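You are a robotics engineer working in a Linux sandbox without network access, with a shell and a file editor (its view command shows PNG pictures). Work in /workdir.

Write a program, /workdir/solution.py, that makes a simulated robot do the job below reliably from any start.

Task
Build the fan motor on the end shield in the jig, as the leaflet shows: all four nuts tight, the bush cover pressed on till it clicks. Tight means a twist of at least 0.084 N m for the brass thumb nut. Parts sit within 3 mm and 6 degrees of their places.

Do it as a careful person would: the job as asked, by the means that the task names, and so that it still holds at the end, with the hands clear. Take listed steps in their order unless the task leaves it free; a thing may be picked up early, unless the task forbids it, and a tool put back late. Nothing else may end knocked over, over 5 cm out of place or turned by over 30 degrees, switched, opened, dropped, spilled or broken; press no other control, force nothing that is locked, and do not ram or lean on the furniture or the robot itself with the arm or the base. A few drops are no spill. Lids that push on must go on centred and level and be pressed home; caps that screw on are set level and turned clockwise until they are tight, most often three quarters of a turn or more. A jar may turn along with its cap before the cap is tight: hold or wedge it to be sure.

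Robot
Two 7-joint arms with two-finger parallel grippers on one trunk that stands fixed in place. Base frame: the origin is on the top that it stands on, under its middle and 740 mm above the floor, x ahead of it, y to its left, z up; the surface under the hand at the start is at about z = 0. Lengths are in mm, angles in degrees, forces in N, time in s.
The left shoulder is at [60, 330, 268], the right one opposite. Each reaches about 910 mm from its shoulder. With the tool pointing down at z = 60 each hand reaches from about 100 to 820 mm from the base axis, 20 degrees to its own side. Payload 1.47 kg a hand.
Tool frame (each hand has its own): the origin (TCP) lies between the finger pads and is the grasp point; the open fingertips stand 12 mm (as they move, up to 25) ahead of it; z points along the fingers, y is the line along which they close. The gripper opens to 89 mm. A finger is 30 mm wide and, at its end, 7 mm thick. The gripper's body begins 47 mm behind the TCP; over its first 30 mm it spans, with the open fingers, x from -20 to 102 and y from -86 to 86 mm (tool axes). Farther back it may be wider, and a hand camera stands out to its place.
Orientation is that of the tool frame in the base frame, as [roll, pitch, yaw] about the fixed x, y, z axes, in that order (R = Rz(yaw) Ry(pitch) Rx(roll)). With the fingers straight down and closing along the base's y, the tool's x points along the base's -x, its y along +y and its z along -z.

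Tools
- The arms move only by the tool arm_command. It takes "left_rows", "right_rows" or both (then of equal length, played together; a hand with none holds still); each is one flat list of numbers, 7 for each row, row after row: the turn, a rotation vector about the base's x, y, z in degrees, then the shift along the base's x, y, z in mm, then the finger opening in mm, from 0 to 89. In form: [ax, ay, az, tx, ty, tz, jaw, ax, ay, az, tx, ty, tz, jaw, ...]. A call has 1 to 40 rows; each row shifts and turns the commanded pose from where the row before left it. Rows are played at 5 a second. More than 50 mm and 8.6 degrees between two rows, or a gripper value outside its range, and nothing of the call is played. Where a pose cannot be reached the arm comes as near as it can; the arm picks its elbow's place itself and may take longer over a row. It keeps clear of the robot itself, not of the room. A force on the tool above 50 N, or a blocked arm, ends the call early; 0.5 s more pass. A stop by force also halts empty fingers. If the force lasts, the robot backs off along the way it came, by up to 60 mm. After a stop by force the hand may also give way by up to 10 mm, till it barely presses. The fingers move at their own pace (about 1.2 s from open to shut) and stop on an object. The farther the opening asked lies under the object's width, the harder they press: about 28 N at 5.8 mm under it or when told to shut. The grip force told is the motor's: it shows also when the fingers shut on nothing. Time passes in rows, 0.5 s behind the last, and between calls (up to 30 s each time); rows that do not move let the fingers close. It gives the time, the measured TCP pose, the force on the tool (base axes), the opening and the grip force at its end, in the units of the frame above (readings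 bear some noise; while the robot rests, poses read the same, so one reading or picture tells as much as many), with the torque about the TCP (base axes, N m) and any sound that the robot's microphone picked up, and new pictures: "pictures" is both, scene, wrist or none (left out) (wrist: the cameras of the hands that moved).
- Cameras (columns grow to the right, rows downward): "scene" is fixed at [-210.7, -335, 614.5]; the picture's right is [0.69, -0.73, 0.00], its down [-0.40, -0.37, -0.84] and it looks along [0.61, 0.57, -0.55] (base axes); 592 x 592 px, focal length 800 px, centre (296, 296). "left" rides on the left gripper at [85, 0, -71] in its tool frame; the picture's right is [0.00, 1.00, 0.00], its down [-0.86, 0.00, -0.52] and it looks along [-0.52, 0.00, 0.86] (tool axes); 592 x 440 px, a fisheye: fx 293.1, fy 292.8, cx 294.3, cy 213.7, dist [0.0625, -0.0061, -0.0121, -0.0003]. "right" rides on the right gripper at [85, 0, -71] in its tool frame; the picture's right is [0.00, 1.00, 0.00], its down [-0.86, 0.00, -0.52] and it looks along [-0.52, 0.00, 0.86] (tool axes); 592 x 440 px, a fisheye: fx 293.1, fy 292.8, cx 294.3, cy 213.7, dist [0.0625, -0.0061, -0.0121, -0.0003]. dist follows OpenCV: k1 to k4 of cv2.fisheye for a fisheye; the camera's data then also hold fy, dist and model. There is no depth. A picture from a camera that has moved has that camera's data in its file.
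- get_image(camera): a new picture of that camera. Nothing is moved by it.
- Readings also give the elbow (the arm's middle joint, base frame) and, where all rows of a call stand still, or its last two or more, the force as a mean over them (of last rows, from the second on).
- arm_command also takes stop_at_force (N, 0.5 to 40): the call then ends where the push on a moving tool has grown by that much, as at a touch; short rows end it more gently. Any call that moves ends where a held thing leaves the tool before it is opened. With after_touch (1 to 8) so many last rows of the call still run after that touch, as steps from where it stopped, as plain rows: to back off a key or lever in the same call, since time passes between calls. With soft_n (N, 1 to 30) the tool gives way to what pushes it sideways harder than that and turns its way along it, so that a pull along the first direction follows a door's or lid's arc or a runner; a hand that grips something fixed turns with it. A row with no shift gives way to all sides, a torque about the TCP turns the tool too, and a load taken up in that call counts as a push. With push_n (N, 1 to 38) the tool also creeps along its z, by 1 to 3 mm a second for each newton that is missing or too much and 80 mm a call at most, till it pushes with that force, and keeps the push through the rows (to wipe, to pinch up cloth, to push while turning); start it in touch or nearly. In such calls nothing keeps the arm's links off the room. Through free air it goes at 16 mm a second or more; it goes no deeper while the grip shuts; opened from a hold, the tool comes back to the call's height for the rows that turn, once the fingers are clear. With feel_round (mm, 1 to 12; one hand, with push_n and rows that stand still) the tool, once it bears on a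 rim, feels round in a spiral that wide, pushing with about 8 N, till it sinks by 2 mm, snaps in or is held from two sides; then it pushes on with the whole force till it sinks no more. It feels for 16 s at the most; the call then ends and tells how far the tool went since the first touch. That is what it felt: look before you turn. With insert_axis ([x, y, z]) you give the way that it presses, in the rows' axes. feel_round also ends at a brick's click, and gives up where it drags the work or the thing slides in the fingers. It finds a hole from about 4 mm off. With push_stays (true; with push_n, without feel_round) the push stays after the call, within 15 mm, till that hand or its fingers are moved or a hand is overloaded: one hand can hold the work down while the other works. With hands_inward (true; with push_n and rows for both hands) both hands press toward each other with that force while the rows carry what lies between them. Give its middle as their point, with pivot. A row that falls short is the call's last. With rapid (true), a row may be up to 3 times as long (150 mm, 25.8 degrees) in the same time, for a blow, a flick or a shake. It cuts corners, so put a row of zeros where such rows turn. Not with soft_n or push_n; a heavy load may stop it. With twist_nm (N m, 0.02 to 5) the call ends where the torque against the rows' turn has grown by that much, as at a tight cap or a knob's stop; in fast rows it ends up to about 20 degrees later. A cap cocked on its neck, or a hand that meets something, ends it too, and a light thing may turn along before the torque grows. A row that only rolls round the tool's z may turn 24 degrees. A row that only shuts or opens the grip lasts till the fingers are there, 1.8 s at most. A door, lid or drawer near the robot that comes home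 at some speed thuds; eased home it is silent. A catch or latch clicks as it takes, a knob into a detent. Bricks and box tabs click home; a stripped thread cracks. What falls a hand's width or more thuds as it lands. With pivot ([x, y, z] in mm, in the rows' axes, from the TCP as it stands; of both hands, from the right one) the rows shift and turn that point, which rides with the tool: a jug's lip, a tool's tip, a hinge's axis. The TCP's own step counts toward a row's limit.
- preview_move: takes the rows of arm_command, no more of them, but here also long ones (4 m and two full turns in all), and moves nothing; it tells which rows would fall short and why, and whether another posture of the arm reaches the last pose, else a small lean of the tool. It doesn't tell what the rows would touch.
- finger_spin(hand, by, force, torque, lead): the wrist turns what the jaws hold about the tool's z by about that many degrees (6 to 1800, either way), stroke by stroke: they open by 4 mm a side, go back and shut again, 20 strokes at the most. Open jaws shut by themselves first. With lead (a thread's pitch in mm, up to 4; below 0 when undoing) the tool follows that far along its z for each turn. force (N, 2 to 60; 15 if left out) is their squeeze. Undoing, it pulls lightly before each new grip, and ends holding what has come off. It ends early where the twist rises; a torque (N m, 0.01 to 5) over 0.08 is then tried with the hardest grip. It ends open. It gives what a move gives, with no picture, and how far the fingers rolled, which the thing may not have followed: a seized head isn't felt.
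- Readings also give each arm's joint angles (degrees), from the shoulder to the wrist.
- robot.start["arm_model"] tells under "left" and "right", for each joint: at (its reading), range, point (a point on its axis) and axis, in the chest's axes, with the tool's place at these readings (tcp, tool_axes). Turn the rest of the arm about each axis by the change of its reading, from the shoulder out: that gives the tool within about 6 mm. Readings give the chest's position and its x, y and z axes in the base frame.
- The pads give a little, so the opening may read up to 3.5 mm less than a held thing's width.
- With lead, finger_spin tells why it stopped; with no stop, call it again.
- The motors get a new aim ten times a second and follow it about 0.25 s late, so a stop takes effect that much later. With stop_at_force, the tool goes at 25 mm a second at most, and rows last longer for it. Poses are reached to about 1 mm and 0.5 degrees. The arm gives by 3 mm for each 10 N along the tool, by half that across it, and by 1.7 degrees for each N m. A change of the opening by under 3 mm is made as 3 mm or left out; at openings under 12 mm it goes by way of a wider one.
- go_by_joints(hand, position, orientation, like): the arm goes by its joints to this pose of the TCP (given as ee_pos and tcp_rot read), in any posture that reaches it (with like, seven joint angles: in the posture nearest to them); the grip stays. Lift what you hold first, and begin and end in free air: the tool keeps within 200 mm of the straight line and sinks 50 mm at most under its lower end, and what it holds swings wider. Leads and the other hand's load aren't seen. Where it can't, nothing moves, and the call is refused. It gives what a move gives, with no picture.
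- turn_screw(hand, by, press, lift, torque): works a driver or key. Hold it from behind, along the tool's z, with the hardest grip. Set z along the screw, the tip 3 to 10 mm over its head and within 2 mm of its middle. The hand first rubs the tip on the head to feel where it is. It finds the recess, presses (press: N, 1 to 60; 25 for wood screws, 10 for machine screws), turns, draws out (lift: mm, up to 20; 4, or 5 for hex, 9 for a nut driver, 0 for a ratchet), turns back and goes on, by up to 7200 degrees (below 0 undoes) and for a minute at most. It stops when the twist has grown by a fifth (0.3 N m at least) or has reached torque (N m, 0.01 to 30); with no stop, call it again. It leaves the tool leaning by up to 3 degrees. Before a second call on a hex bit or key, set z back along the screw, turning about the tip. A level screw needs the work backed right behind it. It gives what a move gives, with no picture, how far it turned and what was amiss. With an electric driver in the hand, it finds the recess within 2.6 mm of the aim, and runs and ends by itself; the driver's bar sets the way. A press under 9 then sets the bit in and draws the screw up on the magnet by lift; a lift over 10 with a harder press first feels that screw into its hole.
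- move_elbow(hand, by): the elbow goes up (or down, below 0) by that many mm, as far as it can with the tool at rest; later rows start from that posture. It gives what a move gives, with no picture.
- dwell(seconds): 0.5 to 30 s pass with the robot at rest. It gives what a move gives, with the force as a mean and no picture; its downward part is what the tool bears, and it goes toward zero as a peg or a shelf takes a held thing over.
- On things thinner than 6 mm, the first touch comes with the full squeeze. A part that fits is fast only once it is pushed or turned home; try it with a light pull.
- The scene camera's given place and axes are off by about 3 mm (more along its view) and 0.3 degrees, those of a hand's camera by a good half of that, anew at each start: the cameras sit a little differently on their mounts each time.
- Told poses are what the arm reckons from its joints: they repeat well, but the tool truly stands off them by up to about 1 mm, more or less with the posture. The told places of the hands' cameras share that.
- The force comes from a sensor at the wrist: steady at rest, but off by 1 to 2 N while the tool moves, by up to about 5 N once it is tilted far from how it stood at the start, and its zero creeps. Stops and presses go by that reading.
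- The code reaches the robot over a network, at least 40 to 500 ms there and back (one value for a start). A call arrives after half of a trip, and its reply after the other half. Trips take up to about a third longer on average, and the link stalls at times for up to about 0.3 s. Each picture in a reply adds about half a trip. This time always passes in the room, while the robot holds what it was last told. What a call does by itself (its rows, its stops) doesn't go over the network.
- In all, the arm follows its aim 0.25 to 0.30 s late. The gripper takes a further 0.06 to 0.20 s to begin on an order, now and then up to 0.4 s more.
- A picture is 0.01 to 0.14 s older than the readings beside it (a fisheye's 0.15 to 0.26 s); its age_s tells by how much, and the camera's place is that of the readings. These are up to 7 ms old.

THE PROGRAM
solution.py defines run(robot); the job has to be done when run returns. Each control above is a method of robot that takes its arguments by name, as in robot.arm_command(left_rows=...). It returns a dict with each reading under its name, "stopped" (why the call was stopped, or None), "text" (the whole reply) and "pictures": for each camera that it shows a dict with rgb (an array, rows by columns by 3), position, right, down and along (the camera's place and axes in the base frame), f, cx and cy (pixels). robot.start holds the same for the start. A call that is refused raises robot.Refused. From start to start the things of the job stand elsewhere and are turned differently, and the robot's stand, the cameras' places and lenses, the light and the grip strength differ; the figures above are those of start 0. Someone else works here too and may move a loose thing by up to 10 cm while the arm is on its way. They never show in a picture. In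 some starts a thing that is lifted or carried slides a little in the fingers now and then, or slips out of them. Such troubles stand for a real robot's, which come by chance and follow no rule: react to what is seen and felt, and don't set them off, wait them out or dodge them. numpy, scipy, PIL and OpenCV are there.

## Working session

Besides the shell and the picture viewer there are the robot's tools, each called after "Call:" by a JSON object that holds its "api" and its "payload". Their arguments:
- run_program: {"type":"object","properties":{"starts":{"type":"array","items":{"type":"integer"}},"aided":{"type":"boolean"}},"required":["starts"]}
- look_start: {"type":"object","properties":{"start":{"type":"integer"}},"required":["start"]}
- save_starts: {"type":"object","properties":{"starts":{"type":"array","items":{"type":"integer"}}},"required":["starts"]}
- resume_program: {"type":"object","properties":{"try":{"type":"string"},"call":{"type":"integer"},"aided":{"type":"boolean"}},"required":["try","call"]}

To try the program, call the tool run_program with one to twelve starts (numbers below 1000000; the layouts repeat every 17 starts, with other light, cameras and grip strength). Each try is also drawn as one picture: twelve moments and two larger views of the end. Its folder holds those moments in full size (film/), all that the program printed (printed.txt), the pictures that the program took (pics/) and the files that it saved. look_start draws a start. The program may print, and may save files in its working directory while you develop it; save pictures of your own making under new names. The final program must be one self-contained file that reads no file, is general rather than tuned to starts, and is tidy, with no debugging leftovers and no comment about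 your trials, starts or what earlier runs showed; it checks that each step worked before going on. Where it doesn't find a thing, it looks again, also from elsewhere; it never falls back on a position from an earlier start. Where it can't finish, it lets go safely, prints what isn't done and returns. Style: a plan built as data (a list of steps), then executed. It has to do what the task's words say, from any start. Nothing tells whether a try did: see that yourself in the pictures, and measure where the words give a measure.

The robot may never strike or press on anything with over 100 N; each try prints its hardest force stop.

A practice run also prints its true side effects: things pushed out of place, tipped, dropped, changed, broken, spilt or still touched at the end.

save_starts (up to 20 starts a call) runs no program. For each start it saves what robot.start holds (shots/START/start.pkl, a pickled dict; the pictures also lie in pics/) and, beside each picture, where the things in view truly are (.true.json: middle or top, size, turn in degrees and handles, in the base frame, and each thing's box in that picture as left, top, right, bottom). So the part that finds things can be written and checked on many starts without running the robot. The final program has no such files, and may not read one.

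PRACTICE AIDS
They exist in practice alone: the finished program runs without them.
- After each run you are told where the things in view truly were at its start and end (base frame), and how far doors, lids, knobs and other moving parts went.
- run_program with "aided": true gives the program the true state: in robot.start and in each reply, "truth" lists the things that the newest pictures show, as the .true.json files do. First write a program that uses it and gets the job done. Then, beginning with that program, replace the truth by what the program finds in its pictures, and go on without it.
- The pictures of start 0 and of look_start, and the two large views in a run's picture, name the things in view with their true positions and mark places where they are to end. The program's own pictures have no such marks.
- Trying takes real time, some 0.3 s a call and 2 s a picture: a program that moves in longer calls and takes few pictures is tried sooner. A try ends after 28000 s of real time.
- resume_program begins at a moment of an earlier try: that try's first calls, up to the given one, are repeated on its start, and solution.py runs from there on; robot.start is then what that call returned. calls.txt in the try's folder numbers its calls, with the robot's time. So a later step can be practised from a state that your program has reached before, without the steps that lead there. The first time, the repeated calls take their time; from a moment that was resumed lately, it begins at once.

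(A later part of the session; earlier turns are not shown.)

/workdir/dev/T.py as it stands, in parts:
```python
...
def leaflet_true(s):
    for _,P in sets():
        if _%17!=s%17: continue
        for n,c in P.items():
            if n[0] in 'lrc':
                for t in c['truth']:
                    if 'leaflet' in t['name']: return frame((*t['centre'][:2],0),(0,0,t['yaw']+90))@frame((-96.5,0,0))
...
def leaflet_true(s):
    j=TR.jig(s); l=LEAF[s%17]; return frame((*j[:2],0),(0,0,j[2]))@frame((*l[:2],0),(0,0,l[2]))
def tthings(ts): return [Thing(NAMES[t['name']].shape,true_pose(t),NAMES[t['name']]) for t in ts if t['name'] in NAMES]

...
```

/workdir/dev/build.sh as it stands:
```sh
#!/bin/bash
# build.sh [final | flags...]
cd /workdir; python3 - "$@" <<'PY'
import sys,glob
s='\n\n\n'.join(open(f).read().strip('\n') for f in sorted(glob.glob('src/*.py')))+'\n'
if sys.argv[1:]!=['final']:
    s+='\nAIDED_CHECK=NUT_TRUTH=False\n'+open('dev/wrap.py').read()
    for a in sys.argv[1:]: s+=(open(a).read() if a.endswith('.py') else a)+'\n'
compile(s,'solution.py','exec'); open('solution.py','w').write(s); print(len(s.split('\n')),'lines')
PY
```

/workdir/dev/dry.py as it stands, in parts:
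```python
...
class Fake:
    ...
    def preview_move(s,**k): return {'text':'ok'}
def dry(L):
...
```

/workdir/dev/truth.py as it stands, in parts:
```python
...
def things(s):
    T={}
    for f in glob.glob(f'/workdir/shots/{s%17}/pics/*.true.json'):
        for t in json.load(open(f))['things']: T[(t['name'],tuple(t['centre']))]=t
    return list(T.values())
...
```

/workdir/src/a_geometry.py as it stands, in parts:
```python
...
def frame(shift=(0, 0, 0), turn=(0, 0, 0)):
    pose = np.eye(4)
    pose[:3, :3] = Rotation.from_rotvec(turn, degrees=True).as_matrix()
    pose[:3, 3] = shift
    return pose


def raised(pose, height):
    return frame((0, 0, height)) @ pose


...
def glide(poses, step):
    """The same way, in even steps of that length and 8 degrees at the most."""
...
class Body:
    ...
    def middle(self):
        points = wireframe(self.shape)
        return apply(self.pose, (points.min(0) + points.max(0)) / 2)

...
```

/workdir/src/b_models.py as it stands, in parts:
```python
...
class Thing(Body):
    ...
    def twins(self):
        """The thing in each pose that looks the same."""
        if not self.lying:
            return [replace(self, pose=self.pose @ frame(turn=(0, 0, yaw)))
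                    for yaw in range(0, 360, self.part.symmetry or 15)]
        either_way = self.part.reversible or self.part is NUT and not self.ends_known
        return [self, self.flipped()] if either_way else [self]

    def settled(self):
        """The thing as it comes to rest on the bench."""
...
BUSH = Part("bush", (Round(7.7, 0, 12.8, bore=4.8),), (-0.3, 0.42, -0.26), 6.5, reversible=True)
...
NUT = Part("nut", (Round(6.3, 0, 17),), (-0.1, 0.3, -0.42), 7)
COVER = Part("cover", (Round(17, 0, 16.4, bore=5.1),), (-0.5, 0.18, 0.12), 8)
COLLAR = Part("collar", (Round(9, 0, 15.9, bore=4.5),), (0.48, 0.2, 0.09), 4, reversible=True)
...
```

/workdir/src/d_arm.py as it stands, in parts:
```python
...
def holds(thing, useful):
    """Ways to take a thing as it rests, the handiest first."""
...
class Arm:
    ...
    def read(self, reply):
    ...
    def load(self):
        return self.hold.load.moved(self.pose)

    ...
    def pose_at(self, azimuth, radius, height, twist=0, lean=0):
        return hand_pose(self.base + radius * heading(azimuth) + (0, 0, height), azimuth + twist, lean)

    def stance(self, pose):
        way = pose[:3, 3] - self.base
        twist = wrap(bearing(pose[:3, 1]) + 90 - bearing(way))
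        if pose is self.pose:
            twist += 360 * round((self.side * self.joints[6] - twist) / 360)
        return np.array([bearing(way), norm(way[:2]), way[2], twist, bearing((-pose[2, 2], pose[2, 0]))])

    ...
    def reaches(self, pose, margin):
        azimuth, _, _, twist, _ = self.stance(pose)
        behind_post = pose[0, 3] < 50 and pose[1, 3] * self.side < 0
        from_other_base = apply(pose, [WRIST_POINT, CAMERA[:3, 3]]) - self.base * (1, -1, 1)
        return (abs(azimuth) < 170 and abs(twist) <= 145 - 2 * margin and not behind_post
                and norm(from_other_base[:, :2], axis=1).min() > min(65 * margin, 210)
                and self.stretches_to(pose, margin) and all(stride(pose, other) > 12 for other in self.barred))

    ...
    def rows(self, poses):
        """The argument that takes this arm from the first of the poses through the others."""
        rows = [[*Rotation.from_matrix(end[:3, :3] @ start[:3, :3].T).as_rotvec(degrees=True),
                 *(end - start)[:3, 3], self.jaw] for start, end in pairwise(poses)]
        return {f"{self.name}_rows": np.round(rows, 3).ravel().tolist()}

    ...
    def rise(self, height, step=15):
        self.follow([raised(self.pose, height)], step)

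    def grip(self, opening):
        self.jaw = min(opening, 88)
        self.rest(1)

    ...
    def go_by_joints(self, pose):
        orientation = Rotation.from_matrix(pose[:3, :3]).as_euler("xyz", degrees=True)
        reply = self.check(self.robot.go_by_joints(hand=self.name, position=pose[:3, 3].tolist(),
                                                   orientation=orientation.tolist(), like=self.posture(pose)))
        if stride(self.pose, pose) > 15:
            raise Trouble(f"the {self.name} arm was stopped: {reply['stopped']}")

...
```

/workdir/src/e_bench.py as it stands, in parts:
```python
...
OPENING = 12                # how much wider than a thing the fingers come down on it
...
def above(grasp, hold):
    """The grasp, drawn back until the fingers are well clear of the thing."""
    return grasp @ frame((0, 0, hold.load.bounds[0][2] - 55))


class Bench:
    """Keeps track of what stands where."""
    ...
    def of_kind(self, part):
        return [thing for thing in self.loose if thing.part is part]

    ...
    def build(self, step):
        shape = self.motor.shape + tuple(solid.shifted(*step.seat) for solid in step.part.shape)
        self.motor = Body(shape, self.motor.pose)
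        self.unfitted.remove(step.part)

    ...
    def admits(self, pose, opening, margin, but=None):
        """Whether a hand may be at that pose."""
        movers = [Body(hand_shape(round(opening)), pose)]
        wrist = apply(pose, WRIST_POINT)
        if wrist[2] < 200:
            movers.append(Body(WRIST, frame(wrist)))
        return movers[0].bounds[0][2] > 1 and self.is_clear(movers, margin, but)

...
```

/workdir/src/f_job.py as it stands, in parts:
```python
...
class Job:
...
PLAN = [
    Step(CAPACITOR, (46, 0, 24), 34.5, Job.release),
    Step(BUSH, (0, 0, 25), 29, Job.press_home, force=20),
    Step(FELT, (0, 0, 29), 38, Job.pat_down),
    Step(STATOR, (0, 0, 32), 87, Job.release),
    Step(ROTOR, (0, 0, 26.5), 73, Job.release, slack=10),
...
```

```bash
cd /workdir; export OMP_NUM_THREADS=1; cat > dev/t17.py <<'E'
import sys; sys.argv=sys.argv[:1]+[]; exec(open('/workdir/dev/dry.py').read())
def setup(L,upto):
    r=Fake(); job=r.job=Job(r); j=TR.jig(L); J=frame((*j[:2],0),(0,0,j[2]))
    b=job.bench=Bench(job.arms,J,leaflet_true(L),[s.part for s in PLAN])
    b.loose+=[t.settled() for t in tthings(TR.things(L)) if not t.on_post]
    for st in PLAN[:upto]: b.build(st)
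    return job,b
def cands(b,job,t,useful=False):
    for hold,arm in product(holds(t,useful),job.arms):
        for tw in t.twins():
            g=tw.pose@inv(hold.load.pose); way=glide([g,above(g,hold),raised(above(g,hold),75)],20)
            m=max([m for m in (0,1,2,3,5,7,10) if all(b.admits(p,hold.width+OPENING,m,t) for p in way)],default=-1)
            k=max([m for m in (-10,-5,0,1,2,3,5,7,10) if all(arm.reaches(p,m) for p in way)],default=-99)
            yield arm,hold,g,m,k
if __name__=='__main__':
  job,b=setup(6,11); t=min(b.of_kind(NUT),key=lambda t:norm(t.middle-(165,-322,6)))
  for arm,hold,g,m,k in cands(b,job,t):
    if m>=0 and k>-99: print(arm.name[0],arm.stance(g).round(),'w%.0f'%hold.width,'aside %.0f'%hold.load.middle[0],'clear',m,'reach',k)
E
python3 dev/t17.py
```

```text
r [  6. 103.  30. -42. -20.] w13 aside 11 clear 7 reach 0
r [  6. 103.  30. -42. -20.] w13 aside 11 clear 7 reach 0
l [-81. 662.  30. 135. -20.] w17 aside 11 clear 7 reach 2
r [  3. 103.  30.  51. -20.] w17 aside 11 clear 7 reach -5
l [-81. 662.  30. 135. -20.] w17 aside 11 clear 7 reach 2
r [  3. 103.  30.  51. -20.] w17 aside 11 clear 7 reach -5
l [-81. 662.  30. -45.  20.] w17 aside -11 clear 1 reach 1
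r [   3.  103.   30. -129.   20.] w17 aside -11 clear 1 reach -5
l [-81. 662.  30. -45.  20.] w17 aside -11 clear 1 reach 1
r [   3.  103.   30. -129.   20.] w17 aside -11 clear 1 reach -5
r [  4. 106.  31. -40. -30.] w13 aside 12 clear 7 reach 10
r [  4. 106.  31. -40. -30.] w13 aside 11 clear 7 reach 10
l [-81. 660.  31. 135. -30.] w17 aside 12 clear 7 reach 3
r [  5. 106.  31.  49. -30.] w17 aside 12 clear 7 reach 10
l [-81. 660.  31. 135. -30.] w17 aside 12 clear 7 reach 3
r [  5. 106.  31.  49. -30.] w17 aside 12 clear 7 reach 10
r [  4. 106.  31. 140.  30.] w13 aside -11 clear 5 reach -5
r [  4. 106.  31. 140.  30.] w13 aside -12 clear 5 reach -5
l [-81. 660.  31. -45.  30.] w17 aside -12 clear 7 reach 1
r [   5.  106.   31. -131.   30.] w17 aside -12 clear 7 reach 3
l [-81. 660.  31. -45.  30.] w17 aside -12 clear 7 reach 1
r [   5.  106.   31. -131.   30.] w17 aside -12 clear 7 reach 3
r [  3. 109.  31. -39. -40.] w13 aside 12 clear 10 reach 10
r [  3. 109.  31. -39. -40.] w13 aside 12 clear 10 reach 10
l [-81. 657.  31. 135. -40.] w17 aside 12 clear 10 reach 3
r [  6. 108.  31.  48. -40.] w17 aside 12 clear 10 reach 10
l [-81. 657.  31. 135. -40.] w17 aside 12 clear 10 reach 3
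r [  6. 108.  31.  48. -40.] w17 aside 12 clear 10 reach 10
r [  3. 109.  31. 141.  40.] w13 aside -12 clear 10 reach -5
r [  3. 109.  31. 141.  40.] w13 aside -12 clear 10 reach -5
l [-81. 657.  31. -45.  40.] w17 aside -12 clear 10 reach 1
r [   6.  108.   31. -132.   40.] w17 aside -12 clear 10 reach 2
l [-81. 657.  31. -45.  40.] w17 aside -12 clear 10 reach 1
r [   6.  108.   31. -132.   40.] w17 aside -12 clear 10 reach 2
r [  2. 112.  29. 142.  50.] w13 aside -12 clear 10 reach -5
r [  2. 112.  29. 142.  50.] w13 aside -12 clear 10 reach -5
l [-80. 654.  29. -46.  50.] w17 aside -12 clear 10 reach 1
r [   8.  111.   29. -134.   50.] w17 aside -12 clear 10 reach 0
l [-80. 654.  29. -46.  50.] w17 aside -12 clear 10 reach 1
r [   8.  111.   29. -134.   50.] w17 aside -12 clear 10 reach 0
```

```bash
cd /workdir; export OMP_NUM_THREADS=1; cat > dev/probe1.py <<'E'

def run(robot):
    job = Job(robot); arm = job.right
    for a in (job.right, job.left):
        a.rise(max(5, 345 - a.pose[2, 3]), 40); a.go_by_joints(a.pose_at(-15 * a.side, 270, 340))
    job.left.go_by_joints(job.left.pose_at(30, 270, 340))
    arm.grip(29)
    arm.go_by_joints(arm.pose_at(0, 260, 220))
    def gap(twist, lean):
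        top = arm.pose_at(0, 230, 150, twist, lean)
        arm.go_by_joints(top)
        poses = [arm.pose_at(0, 230, 31, twist, lean)] + [arm.pose_at(0, r, 31, twist, lean) for r in range(200, 60, -4)]
        t = robot.preview_move(**arm.rows([arm.pose, *poses]))['text']
        import re
        m = re.search(r'\(row (\d+): ([^;]*)', t)
        return (200 - 4 * (int(m.group(1)) - 2), m.group(2)[-16:]) if m else ('ok',)
    for twist in (0, -40, 40, -65, 65, -90, 90, -130, 130):
        print(twist, [(lean, *gap(twist, lean)) for lean in ((-50, -40, -30, -20, -10, 0) if abs(twist) < 90 else (-20, 0, 20, 30, 40, 50))])
        arm.go_by_joints(arm.pose_at(0, 260, 220, twist, 0))
E
dev/build.sh dev/probe1.py
```

```text
1589 lines
```

Call:
{"api": "run_program", "payload": {"starts": [6], "aided": true}}

```text
start 6: the program ran to its end; ended at 133 s after 124 calls; force stops 0; side effects: none; picture: runs/018_start6/film.png
truly, at the start (base frame, mm): bronze bush middle [246.0, 181.0, 7.0], turned 135.0 degrees; felt oil ring middle [320.0, 339.0, 23.0], turned -90.0 degrees; bronze bush middle [-37.0, 288.0, 7.0], turned -179.0 degrees; felt oil ring middle [320.0, 284.0, 23.0], turned -90.0 degrees; wound stator middle [287.0, 442.0, 21.0], turned -37.0 degrees; cage rotor middle [-4.0, 102.0, 50.0], turned 7.0 degrees; blue spacer middle [203.0, 186.0, 6.0], turned -71.0 degrees; red fibre washer middle [320.0, 229.0, 22.0], turned -90.0 degrees; front end shield middle [129.0, -58.0, 13.0], turned -83.0 degrees; white shaft collar middle [333.0, -43.0, 8.0], turned 19.0 degrees; box capacitor middle [58.0, 89.0, 16.0], turned 138.0 degrees; brass thumb nut middle [165.0, -322.0, 7.0], turned 144.0 degrees; brass thumb nut middle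 [287.0, -161.0, 7.0], turned 94.0 degrees; brass thumb nut middle [150.0, 189.0, 7.0], turned 145.0 degrees; brass thumb nut middle [245.0, -139.0, 7.0], turned -129.0 degrees; black bush cover middle [398.0, -236.0, 8.0], turned -165.0 degrees
truly, at the end (base frame, mm): bronze bush middle [246.0, 181.0, 7.0], turned 135.0 degrees; felt oil ring middle [320.0, 339.0, 23.0], turned -90.0 degrees; bronze bush middle [-37.0, 288.0, 7.0], turned -179.0 degrees; felt oil ring middle [320.0, 284.0, 23.0], turned -90.0 degrees; wound stator middle [287.0, 442.0, 21.0], turned -37.0 degrees; cage rotor middle [-4.0, 102.0, 50.0], turned 7.0 degrees; blue spacer middle [203.0, 186.0, 6.0], turned -71.0 degrees; red fibre washer middle [320.0, 229.0, 22.0], turned -90.0 degrees; front end shield middle [129.0, -58.0, 13.0], turned -83.0 degrees; white shaft collar middle [333.0, -43.0, 8.0], turned 19.0 degrees; box capacitor middle [58.0, 89.0, 16.0], turned 138.0 degrees; brass thumb nut middle [165.0, -322.0, 7.0], turned 144.0 degrees; brass thumb nut middle [287.0, -161.0, 7.0], turned 94.0 degrees; brass thumb nut middle [150.0, 189.0, 7.0], turned 145.0 degrees; brass thumb nut middle [245.0, -139.0, 7.0], turned -129.0 degrees; black bush cover middle [398.0, -236.0, 8.0], turned -165.0 degrees
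0 [(-50, 100, "the robot's body"), (-40, 96, "the robot's body"), (-30, 96, "the robot's body"), (-20, 92, "the robot's body"), (-10, 132, "the robot's body"), (0, 176, "the robot's body")]
-40 [(-50, 108, "the robot's body"), (-40, 108, "the robot's body"), (-30, 104, "the robot's body"), (-20, 104, "the robot's body"), (-10, 136, "the robot's body"), (0, 172, "the robot's body")]
40 [(-50, 108, "the robot's body"), (-40, 108, "the robot's body"), (-30, 104, "the robot's body"), (-20, 104, "the robot's body"), (-10, 136, "the robot's body"), (0, 172, "the robot's body")]
-65 [(-50, 112, "the robot's body"), (-40, 108, "the robot's body"), (-30, 116, "the robot's body"), (-20, 124, "the robot's body"), (-10, 152, "the robot's body"), (0, 168, 'at the shoulder)')]
65 [(-50, 108, "the robot's body"), (-40, 108, "the robot's body"), (-30, 116, "the robot's body"), (-20, 124, "the robot's body"), (-10, 148, "the robot's body"), (0, 172, "the robot's body")]
-90 [(-20, 152, "the robot's body"), (0, 168, 'at the shoulder)'), (20, 144, 'at the shoulder)'), (30, 144, "the robot's body"), (40, 140, "the robot's body"), (50, 140, "the robot's body")]
90 [(-20, 144, 'at the shoulder)'), (0, 172, "the robot's body"), (20, 152, "the robot's body"), (30, 144, "the robot's body"), (40, 140, "the robot's body"), (50, 136, "the robot's body")]
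-130 [(-20, 200, 'at the shoulder)'), (0, 184, "the robot's body"), (20, 120, 'at the shoulder)'), (30, 108, "the robot's body"), (40, 108, "the robot's body"), (50, 108, "the robot's body")]
130 [(-20, 200, 'at the shoulder)'), (0, 176, "the robot's body"), (20, 116, "the robot's body"), (30, 108, "the robot's body"), (40, 108, "the robot's body"), (50, 108, "the robot's body")]
```

```bash
cd /workdir; export OMP_NUM_THREADS=1; awk '/^STEP 12/{p=1} p' runs/017_start54/log.txt | cut -c1-330 | head -40; grep -E "TAKE" runs/017_start54/log.txt | cut -c1-150 | head -4;  python3 - <<'E'
__name__='x'; exec(open('/workdir/dev/t17.py').read())
for upto in (1,12):
  job,b=setup(3,upto); t=min(b.of_kind(BUSH),key=lambda t:norm(t.middle-(175,231,6)))
  if upto==12: b.loose=[x for x in b.loose if x.part in (BUSH,COVER,COLLAR)]
  print('upto',upto,t.middle)
  for us in (True,False):
    seen={}
    for arm,hold,g,m,k in cands(b,job,t,us):
      if m>=1 and k>=0: s=arm.stance(g).round(); seen.setdefault((arm.name[0],s[4]),[]).append((int(s[3]),m,k))
    for k,v in seen.items(): print(us,k,sorted(set(v)))
E
```

```text
STEP 12 bush call 677 t 1588 real 4102
  . 678 1591s l move_elbow by=200 [272.8 191.3 169.8] F [ 1.2 -0.6  0.6] w 20.0 0.1 e-18/69 left hand out of reach, approached as far as the arm can: row 1
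  . 680 1593s l go_by_joints [310.1 389.7 254.8] F [ 1.  -0.4  0.7] w 20.0 0.0 e-1/5
  . 681 1595s l go_by_joints [189.2 555.  340. ] F [ 1.4 -0.4  0.7] w 20.0 0.1 e-1/6
  . 682 preview r ['right hand would fall short: row 12, 13, 14, 15, 16, 17, 18, 19, 20, 21, 22, 23, 24, 25, 26, 27, 28, 29, 30, 31, 32, 33, 34, 35, 36 (row 12: the arm would meet the other arm; short by 45.0 mm and 9.0 degrees; no clear posture reac']
  . 683 preview r ['right hand would fall short: row 12, 13, 14, 15, 16, 17, 18, 19, 20, 21, 22, 23, 24, 25, 26, 27, 28, 29, 30, 31, 32, 33, 34, 35, 36 (row 12: the arm would meet the other arm; short by 45.0 mm and 2.0 degrees; no clear posture reac']
  . 684 preview r ['right hand would fall short: row 12, 13, 14, 15, 16, 17, 18, 19, 20, 21, 22, 23, 24, 25, 26, 27, 28, 29, 30, 31, 32, 33, 34, 35, 36 (row 12: the arm would meet the other arm; short by 43.0 mm and 2.0 degrees; no clear posture reac']
  . 685 preview r ['right hand would fall short: row 12, 13, 14, 15, 16, 17, 18, 19, 20, 21, 22, 23, 24, 25, 26, 27, 28, 29, 30, 31, 32, 33, 34, 35, 36 (row 12: the arm would meet the other arm; short by 59.0 mm and 12.0 degrees; no clear posture rea']
  . 686 preview r ['right hand would fall short: row 12, 13, 14, 15, 16, 17, 18, 19, 20, 21, 22, 23, 24, 25, 26, 27, 28, 29, 30, 31, 32, 33, 34, 35, 36 (row 12: the arm would meet the other arm; short by 54.0 mm and 4.0 degrees; no clear posture reac']
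  . 687 preview r ['right hand would fall short: row 12, 13, 14, 15, 16, 17, 18, 19, 20, 21, 22, 23, 24, 25, 26, 27, 28, 29, 30, 31, 32, 33, 34, 35, 36 (row 12: the arm would meet the other arm; short by 67.0 mm and 4.0 degrees; no clear posture reac']
 TROUBLE fit the bush is out of reach
STEP 12 bush call 687 t 1595 real 4119
  . 688 preview r ['right hand would fall short: row 12, 13, 14, 15, 16, 17, 18, 19, 20, 21, 22, 23, 24, 25, 26, 27, 28, 29, 30, 31, 32, 33, 34, 35, 36 (row 12: the arm would meet the other arm; short by 58.0 mm and 0.0 degrees; no clear posture reac']
 TROUBLE fit the bush is out of reach
STEP 12 bush call 688 t 1595 real 4124
 TROUBLE fit the bush is out of reach
STEP 12 bush call 688 t 1595 real 4127
 TROUBLE fit the bush is out of reach
STEP 12 bush call 688 t 1595 real 4129
 TROUBLE fit the bush is out of reach
STEP 12 bush call 688 t 1595 real 4132
 TROUBLE fit the bush is out of reach
STEP 12 bush call 688 t 1595 real 4135
 TROUBLE fit the bush is out of reach
STEP 12 bush call 688 t 1595 real 4137
 TROUBLE fit the bush is out of reach
END t 1595 real 4139
 TAKE r use capacitor@[252.6  32.1  15.5] ax[0.0, 0.0, 1.0] yaw120 [ 62. 410.  40. -32.   0.] > [ 67. 593.  64.  24.   0.]
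 TAKE l use bush@[417.  158.8   6.4] ax[0.0, 0.0, 1.0] yaw-0 [-26. 396.  31. -34.  -0.] > [-31. 222.  56.  31.   0.]
 TAKE l use felt ring@[369.5 433.2  23. ] ax[0.0, 0.0, 1.0] yaw0 [ 18. 326.  44.  -3.   0.] > [-31. 222.  53.  32.   0.]
 TAKE l use stator@[461.3 529.   20.3] ax[0.0, 0.0, 1.0] yaw56 [ 26. 448.  35.  29.   0.] > [-31. 222.  67.  31.   0.]
upto 1 [175.   230.98   6.4 ]
True ('r', np.float64(-0.0)) [(-85, 3, 2), (-70, 2, 2), (95, 3, 1), (110, 2, 1)]
False ('r', np.float64(-0.0)) [(-116, 3, 2), (-101, 7, 2), (-86, 10, 2), (-85, 3, 2), (-71, 10, 2), (-70, 2, 2), (-56, 7, 2), (-41, 3, 2), (94, 5, 1), (95, 3, 1), (109, 10, 1), (110, 2, 1), (124, 7, 2), (139, 3, 2)]
False ('r', np.float64(-10.0)) [(-116, 3, 2), (-56, 5, 2), (-41, 1, 2), (108, 1, 1), (109, 2, 1), (123, 7, 2), (139, 3, 2)]
False ('l', np.float64(-10.0)) [(4, 3, 3)]
False ('l', np.float64(10.0)) [(-132, 1, 2)]
False ('r', np.float64(10.0)) [(-72, 1, 1), (-71, 2, 1), (-57, 7, 2), (-41, 3, 2), (94, 7, 1), (95, 1, 1), (109, 7, 1), (110, 1, 1), (124, 5, 2), (139, 1, 2)]
False ('l', np.float64(-20.0)) [(80, 1, 2)]
False ('r', np.float64(-20.0)) [(-41, 1, 2)]
False ('l', np.float64(20.0)) [(-130, 2, 5), (-100, 1, 2)]
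False ('r', np.float64(20.0)) [(94, 1, 1), (109, 2, 1), (139, 1, 2)]
upto 12 [175.   230.98   6.4 ]
True ('r', np.float64(-0.0)) [(-70, 2, 2), (95, 3, 1), (110, 2, 1)]
False ('r', np.float64(-0.0)) [(-116, 3, 2), (-71, 5, 2), (-70, 2, 2), (-56, 7, 2), (-41, 3, 2), (94, 5, 1), (95, 3, 1), (109, 10, 1), (110, 2, 1), (124, 7, 2), (139, 3, 2)]
False ('r', np.float64(-10.0)) [(108, 1, 1), (109, 2, 1), (123, 7, 2), (139, 3, 2)]
False ('l', np.float64(10.0)) [(-132, 1, 2)]
False ('r', np.float64(10.0)) [(-72, 1, 1), (-71, 2, 1), (-57, 7, 2), (-41, 3, 2), (94, 1, 1), (109, 1, 1), (110, 1, 1), (124, 1, 2)]
```

```bash
cd /workdir; n=$(grep -n "not on its stud" runs/017_start68/log.txt | head -1 | cut -d: -f1); sed -n "$((n-16)),$((n+60))p" runs/017_start68/log.txt | grep -v -E "go_by_joints|preview" | cut -c1-300
```

```text
  . 664 1360s l 5r j0 [222.3 -34.8  71.7] F [ 0.2  0.1 -0.2] w 12.8 27.7 e12/3
  . 668 1365s l 2r j0 picture=wrist [306.2 240.5 177. ] F [ 0.1  0.4 -0.3] w 12.8 27.9 e0/-2
   fit nut share 0.54 [-0.1  0.1  0.1] turn 0.0
 LOAD shift [0. 0. 0.] lean -0.0 nut@[305.7 240.5 153.4] ax[0.01, 0.0, 1.0] yaw-90 TRUE [306.0, 241.0, 153.0] yaw 100.0 tilt 0 z [145.0, 162.0]
   fit 44 share 0.36 [ 0.3 -0.   0. ] turn 0.1
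  . 669 1366s l 1r j0 [323.5 241.6 177.5] F [-0.1  0.3  0. ] w 12.8 27.8 e0/-0
  . 670 1369s l 10r j0 stop_at=4 [323.1 240.5 130.6] F [-0.2  0.6 -0.1] w 12.8 28.0 e0/-1
  . 671 1370s l 1r j0 [322.7 241.3 132. ] F [-0.3  0.4 -0.1] w 12.8 27.8 e0/0
  . 672 1371s l 1r j0 [324.2 240.8 130.7] F [-0.4  0.4 -0.2] w 12.8 27.7 e0/-1
  . 673 1371s l 1r j0 [322.7 241.1 130.7] F [-0.2  0.4 -0.2] w 12.8 27.6 e-0/1
  . 674 1373s l 12r j0 stop_at=4 [322.9 241.1 126.9] F [0.  0.3 0.4] w 12.8 27.7 e-0/0 TOUCH
  . 675 1381s l 3r j0 push_n=8 feel_ro=2.5 [319.6 227.4 117.9] F [-0.1 -1.7  0.1] w 12.8 27.8 e1/-2 the left tool went since the first touch: [-4.5, -11.1, -5.7] stopped in row 3 (left hand): it sank and bears again, or is held from two sides; the commanded pose is now the measured one
 INSERTED height 1.8 off [ -3.3 -14.3   1.8]
  . 676 1401s l finger_spin by=1800 lead=0.7 torque=0.12 [324.7 238.8 116.2] F [ 1.7  2.7 -0.4] w 3.5 25.5 e-5/13 fingers rolled: 220.0 strokes: 2 stopped: the grip shut on nothing
 TROUBLE fit the nut is not on its stud
  . 677 1403s l 7r j4 [323.8 237.6 146. ] F [-0.2  0.4  0.2] w 4.0 0.0 e-4/14 stopped in row 4 (left hand): the held thing left the tool; the commanded pose is now the measured one
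  . 678 1404s l 4r j4 [325.1 238.7 170.3] F [-0.2  0.4 -0.3] w 4.0 0.0 e-4/14
STEP 11 nut call 678 t 1404 real 3960
  . 680 1405s l 1r j4 [325.  238.8 169.9] F [ 0.1  0.3 -0.1] w 4.0 0.0 e-4/12
  . 684 1411s r 1r j88 [ 285.1 -460.   339.4] F [-0.5 -0.8 -0.8] w 88.5 0.0 e-1/-4
  . 688 1416s r 2r j88 [183.9 -24.2 279.9] F [-0.3 -0.5 -0.1] w 88.5 0.1 e-5/-18
  . 689 1417s r 2r j88 picture=wrist [183.9 -24.1 279.8] F [-0.5 -0.5 -0.1] w 88.5 0.0 e-5/-17
  . 691 1419s r 2r j88 [183.7 -24.3 279.7] F [-0.6 -0.6 -0.8] w 88.5 0.0 e1/4
  . 696 1424s l 1r j25 [189.9 555.1 340. ] F [ 0.1  0.6 -0.2] w 24.8 0.0 e-1/7
  . 701 1430s l 2r j25 picture=wrist [313.9 120.7  67.7] F [0.1 0.6 0. ] w 24.8 0.1 e1/-2
 INSPECT nut@[312.1 131.4   6.3] ax[0.19, -0.98, 0.0] yaw-79 -> nut@[313.3 132.2   6.3] ax[0.02, -1.0, 0.0] yaw-89 score 0.81 TRUE [313.0, 132.0, 7.0] yaw -179.0 tilt 90 z [-1.0, 14.0]
 TAKE l use nut@[313.3 132.2   6.3] ax[0.02, -1.0, 0.0] yaw-89 [-39. 328.  27. -49.  -0.] > [-44. 400.  28.  92.  68.]
  . 705 1432s l 2r j25 [313.3 121.7  67.3] F [-0.2  0.6 -0.1] w 24.8 0.1 e0/0
  . 706 1435s l 11r j25 stop_at=5 [313.6 121.5  26.9] F [-0.1  0.6  0.3] w 24.8 0.0 e0/-0
  . 707 1436s l 2r j25 picture=wrist [313.4 121.7  26.6] F [-0.2  0.6  0.2] w 24.8 0.1 e0/-0
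 OPEN_END 0.69 true False
  . 708 1438s l 6r j25 [313.8 121.2  67.3] F [-0.1  0.7 -0.6] w 24.8 0.1 e1/-1
  . 713 1444s l 2r j25 picture=wrist [312.7 143.5  67.1] F [-0.2  0.5 -0.3] w 24.8 0.1 e3/-4
 INSPECT nut@[313.3 132.6   6.3] ax[-0.02, 1.0, 0.0] yaw91 -> nut@[313.2 130.3   6.3] ax[-0.01, 1.0, 0.0] yaw90 score 0.56 TRUE [313.0, 132.0, 7.0] yaw -179.0 tilt 90 z [-1.0, 14.0]
 TAKE l use nut@[313.2 130.3   6.3] ax[-0.01, 1.0, 0.0] yaw90 [-37. 316.  27. 127.  -0.] > [-44. 400.  28.  92.  68.]
  . 717 1446s l 1r j25 [313.  140.5  68.1] F [-0.1  0.5 -0.3] w 24.8 0.0 e4/-4
  . 718 1449s l 11r j25 stop_at=5 [313.6 142.3  26.8] F [-0.1  0.1  1.1] w 24.8 0.0 e4/-0
  . 719 1450s l 1r j25 [312.6 140.6  26.1] F [-0.3  0.4 -0.2] w 24.8 0.1 e4/-1
  . 720 1450s l 1r j25 [313.3 140.9  26.3] F [-0.2  0.1 -0.1] w 24.8 0.1 e4/-1
  . 721 1452s l 1r j0 [313.3 140.9  26.2] F [-0.2  0.5  0.1] w 12.5 27.2 e4/-1
  . 722 1453s l 3r j0 [313.3 140.9  26.2] F [-0.3  0.6  0.1] w 12.5 28.4 e4/-1
  . 723 1455s l 6r j0 [313.  141.   68.5] F [-0.3  0.5 -0.3] w 12.5 27.9 e0/0
  . 730 1462s l 1r j0 [350.1  54.2  57.6] F [-0.2  1.5 -0.4] w 12.5 27.4 e-0/2
  . 731 1464s l 5r j0 stop_at=4 [348.9  54.   36.3] F [ 0.1  1.6 -0.2] w 12.5 27.8 e-0/3
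  . 732 1468s l 17r j0 stop_at=2 [348.7  54.   26.5] F [-0.2  1.3  0.1] w 12.5 28.0 e-0/3 TOUCH
  . 733 1469s l 1r j25 [348.7  54.   26.4] F [-0.4  1.3 -0.4] w 24.8 0.1 e-0/3
  . 734 1471s l 6r j25 [348.8  53.9  71.2] F [-0.2  1.3 -0.4] w 24.8 0.0 e-0/3
  . 743 1480s l 2r j25 picture=wrist [358.3  64.9  72. ] F [-0.2  0.5 -0.1] w 24.8 0.0 e2/0
 INSPECT nut@[358.5  64.7   8.5] ax[-0.0, -0.0, 1.0] yaw48 -> nut@[355.5  62.1   8.5] ax[-0.0, -0.0, 1.0] yaw48 score 0.67 TRUE [356.0, 62.0, 9.0] yaw -147.0 tilt 0 z [0.0, 17.0]
 TAKE l use nut@[355.5  62.1   8.5] ax[-0.0, -0.0, 1.0] yaw48 [-42. 399.  32.  -0.   0.] > [-19. 277. 116.  19.   0.]
  . 747 1482s l 1r j25 [355.2  62.2  72. ] F [ 0.   0.6 -0.2] w 24.8 0.0 e2/0
  . 748 1485s l 11r j25 stop_at=5 [355.4  61.9  32.3] F [-0.3  0.6  0. ] w 24.8 0.0 e2/2
  . 749 1486s l 1r j0 [355.4  61.9  32.4] F [-0.1  0.7  0.2] w 12.5 28.4 e2/3
  . 750 1488s l 3r j0 [355.4  61.9  32.4] F [-0.2  0.5  0.3] w 12.5 27.4 e2/3
  . 751 1489s l 5r j0 [355.5  62.4  72.5] F [-0.1  0.6 -0.4] w 12.5 27.9 e3/0
```

```bash
cd /workdir; grep -h finger_spin runs/017_*/log.txt | sed -E 's/F \[[^]]*\]//; s/by=1800 lead=0.7 torque=0.12//' | cut -c1-250 | awk '{ $1="";$2="";$3=""; print }' | head -70
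```

```text
   r finger_spin [226.2 -10.3 118.8] w 20.1 0.2 e46/56 fingers rolled: 1090.0 strokes: 7
   r finger_spin [226.8 -9.7 117.5] w 20.1 0.1 e71/140 fingers rolled: 940.0 strokes: 6
   r finger_spin [225.8 -9.5 117.6] w 20.1 0.1 e50/63 fingers rolled: 108.0 strokes: 3 stopped: the twist at the wrist rose to the torque asked for
   r finger_spin [272.6 36.2 117.8] w 20.1 0.2 e24/-1 fingers rolled: 1080.0 strokes: 7
   r finger_spin [272. 36.1 115.3] w 20.1 0.1 e28/-1 fingers rolled: 900.0 strokes: 6
   r finger_spin [272.2 36.1 114.5] w 20.1 0.1 e29/-2 fingers rolled: 132.0 strokes: 3 stopped: the twist at the wrist rose to the torque asked for
   r finger_spin [227.4 37.3 117.1] w 20.1 0.0 e32/9 fingers rolled: 1080.0 strokes: 7
   r finger_spin [226.4 36. 116.4] w 20.1 0.0 e38/14 fingers rolled: 900.0 strokes: 6
   r finger_spin [226.2 36.2 115.4] w 20.1 0.2 e31/10 fingers rolled: 183.0 strokes: 4 stopped: the twist at the wrist rose to the torque asked for
   r finger_spin [272.3 -10. 116. ] w 20.1 0.1 e35/20 fingers rolled: 1090.0 strokes: 7
   r finger_spin [273.1 -9.3 113.3] w 20.1 0.1 e36/18 fingers rolled: 900.0 strokes: 6
   r finger_spin [273.3 -10.2 112.9] w 20.1 0.2 e32/17 fingers rolled: 132.0 strokes: 3 stopped: the twist at the wrist rose to the torque asked for
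   l finger_spin [226.2 191.5 116.9] w 20.9 0.0 e-47/192 fingers rolled: 1150.0 strokes: 7
   l finger_spin [226.7 190.9 115.6] w 20.0 0.0 e-48/192 fingers rolled: 900.0 strokes: 6
   l finger_spin [227.2 191.1 115.2] w 20.0 0.0 e-20/71 fingers rolled: 108.0 strokes: 3 stopped: the twist at the wrist rose to the torque asked for
   l finger_spin [272.1 237.6 117.1] w 20.0 0.1 e-46/174 fingers rolled: 1040.0 strokes: 7
   l finger_spin [272.2 237.8 115.9] w 20.0 0.2 e-47/177 fingers rolled: 900.0 strokes: 6
   l finger_spin [271.8 237.8 115.1] w 20.0 0.1 e-3/10 fingers rolled: 206.0 strokes: 4 stopped: the twist at the wrist rose to the torque asked for
   l finger_spin [226.4 237.7 117.9] w 20.0 0.1 e-47/207 fingers rolled: 1140.0 strokes: 7
   l finger_spin [226.6 237.7 115.7] w 20.0 0.1 e-48/208 fingers rolled: 900.0 strokes: 6
   l finger_spin [226.5 237.7 115. ] w 20.9 0.0 e-26/102 fingers rolled: 132.0 strokes: 3 stopped: the twist at the wrist rose to the torque asked for
   l finger_spin [273. 191.5 117.1] w 20.0 0.1 e-51/179 fingers rolled: 1140.0 strokes: 7
   l finger_spin [273.4 191. 115.8] w 20.0 0.0 e-51/178 fingers rolled: 900.0 strokes: 6
   l finger_spin [273. 191.4 115.4] w 20.0 0.0 e-26/77 fingers rolled: 132.0 strokes: 3 stopped: the twist at the wrist rose to the torque asked for
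   l finger_spin [296.6 187.6 120.2] w 20.9 0.1 e-49/150 fingers rolled: 1090.0 strokes: 7
   l finger_spin [296.4 187.9 120.3] w 19.9 0.0 e-50/156 fingers rolled: 900.0 strokes: 6
   l finger_spin [296.4 187.4 120. ] w 19.9 0.0 e-32/86 fingers rolled: 132.0 strokes: 3 stopped: the twist at the wrist rose to the torque asked for
   l finger_spin [361.4 187.7 120.1] w 19.9 0.1 e-56/118 fingers rolled: 1080.0 strokes: 7
   l finger_spin [361.4 188. 119.3] w 19.9 0.1 e-57/122 fingers rolled: 900.0 strokes: 6
   l finger_spin [361.1 187.4 119.3] w 19.9 0.0 e-44/77 fingers rolled: 133.0 strokes: 3 stopped: the twist at the wrist rose to the torque asked for
   l finger_spin [328.9 220.5 120.5] w 19.9 0.0 e-49/139 fingers rolled: 1080.0 strokes: 7
   l finger_spin [328.8 220. 120.5] w 19.9 0.1 e-36/90 fingers rolled: 1029.0 strokes: 8 stopped: the twist at the wrist rose to the torque asked for
   l finger_spin [328.2 155.3 120.5] w 19.9 0.0 e-54/129 fingers rolled: 1090.0 strokes: 7
   l finger_spin [328.2 154.9 121.2] w 19.9 0.1 e-54/130 fingers rolled: 900.0 strokes: 6
   l finger_spin [328.1 154.7 120.4] w 19.9 0.2 e-39/81 fingers rolled: 132.0 strokes: 3 stopped: the twist at the wrist rose to the torque asked for
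   r finger_spin [177.7 40.4 119. ] w 20.0 0.0 e38/21 fingers rolled: 1070.0 strokes: 7
   r finger_spin [177.1 41.1 117.2] w 20.0 0.1 e80/138 fingers rolled: 950.0 strokes: 6
   r finger_spin [177.2 40.8 117. ] w 20.0 0.1 e65/54 fingers rolled: 133.0 strokes: 3 stopped: the twist at the wrist rose to the torque asked for
   r finger_spin [223.6 87.6 117.9] w 20.0 0.0 e20/-8 fingers rolled: 1070.0 strokes: 7
   r finger_spin [222.3 86.8 116.9] w 20.0 0.0 e24/-10 fingers rolled: 900.0 strokes: 6
   r finger_spin [223.1 86.4 116.4] w 20.0 0.2 e34/-14 fingers rolled: 183.0 strokes: 4 stopped: the twist at the wrist rose to the torque asked for
   r finger_spin [176.3 87.2 117.1] w 20.0 0.1 e27/-6 fingers rolled: 980.0 strokes: 6
   r finger_spin [176. 86.7 114.9] w 20.0 0.0 e31/-8 fingers rolled: 900.0 strokes: 6
   r finger_spin [176.6 86.8 113.6] w 20.0 0.1 e36/-9 fingers rolled: 273.0 strokes: 4 stopped: the twist at the wrist rose to the torque asked for
   r finger_spin [225.9 -8.8 119.4] w 20.0 0.1 e46/56 fingers rolled: 1090.0 strokes: 7
   r finger_spin [226.7 -8.6 117.8] w 20.9 0.1 e71/140 fingers rolled: 940.0 strokes: 6
   r finger_spin [226.2 -8.2 116.8] w 20.0 0.1 e50/60 fingers rolled: 308.0 strokes: 4 stopped: the twist at the wrist rose to the torque asked for
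   r finger_spin [272.8 37.8 117.8] w 20.9 0.0 e24/-1 fingers rolled: 1080.0 strokes: 7
   r finger_spin [272.5 39. 116.1] w 20.0 0.0 e28/-3 fingers rolled: 900.0 strokes: 6
   r finger_spin [272.3 37.7 115.3] w 20.0 0.0 e30/-2 fingers rolled: 182.0 strokes: 4 stopped: the twist at the wrist rose to the torque asked for
   r finger_spin [225.9 37.7 118.7] w 20.0 0.1 e33/10 fingers rolled: 1080.0 strokes: 7
   r finger_spin [225.7 37.8 117.2] w 20.0 0.1 e38/12 fingers rolled: 900.0 strokes: 6
   r finger_spin [226.5 38.7 115.8] w 20.0 0.1 e31/9 fingers rolled: 182.0 strokes: 4 stopped: the twist at the wrist rose to the torque asked for
   r finger_spin [272.7 -9. 116.3] w 20.0 0.1 e33/19 fingers rolled: 1090.0 strokes: 7
   r finger_spin [272.6 -8.6 114.1] w 20.0 0.0 e38/25 fingers rolled: 900.0 strokes: 6
   r finger_spin [272.7 -8.2 114.4] w 20.0 0.0 e33/20 fingers rolled: 132.0 strokes: 3 stopped: the twist at the wrist rose to the torque asked for
   r finger_spin [295.7 187. 117.2] w 20.0 0.0 e-40/78 fingers rolled: 1070.0 strokes: 7
   r finger_spin [295.3 187.4 114.9] w 20.0 0.1 e-12/21 fingers rolled: 890.0 strokes: 6
   r finger_spin [295.9 187.2 115.1] w 20.0 0.0 e26/-48 fingers rolled: 188.0 strokes: 4 stopped: the twist at the wrist rose to the torque asked for
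   l finger_spin [360.4 187.6 117.7] w 20.8 0.1 e-57/120 fingers rolled: 1080.0 strokes: 7
   l finger_spin [360.8 187.1 115.6] w 20.0 0.1 e-59/124 fingers rolled: 900.0 strokes: 6
   l finger_spin [361.6 187.1 114.9] w 20.0 0.1 e-43/74 fingers rolled: 134.0 strokes: 3 stopped: the twist at the wrist rose to the torque asked for
   l finger_spin [328.1 220.3 115.8] w 20.0 0.1 e-51/143 fingers rolled: 1080.0 strokes: 7
   l finger_spin [327.7 219.9 114.3] w 20.0 0.1 e-51/141 fingers rolled: 900.0 strokes: 6
   l finger_spin [328. 220.5 113.8] w 20.0 0.0 e-15/34 fingers rolled: 184.0 strokes: 4 stopped: the twist at the wrist rose to the torque asked for
   l finger_spin [328.6 154.9 117.3] w 20.0 0.1 e-58/140 fingers rolled: 1090.0 strokes: 7
   l finger_spin [328. 154.6 115.7] w 20.0 0.0 e-58/139 fingers rolled: 900.0 strokes: 6
   l finger_spin [327. 154.5 114.9] w 20.8 0.1 e-48/97 fingers rolled: 141.0 strokes: 3 stopped: the twist at the wrist rose to the torque asked for
   l finger_spin [276.4 240.6 115. ] w 21.2 0.0 e-47/174 fingers rolled: 1130.0 strokes: 7
   l finger_spin [276.5 242.7 112.5] w 20.0 0.0 e-49/185 fingers rolled: 900.0 strokes: 6
```

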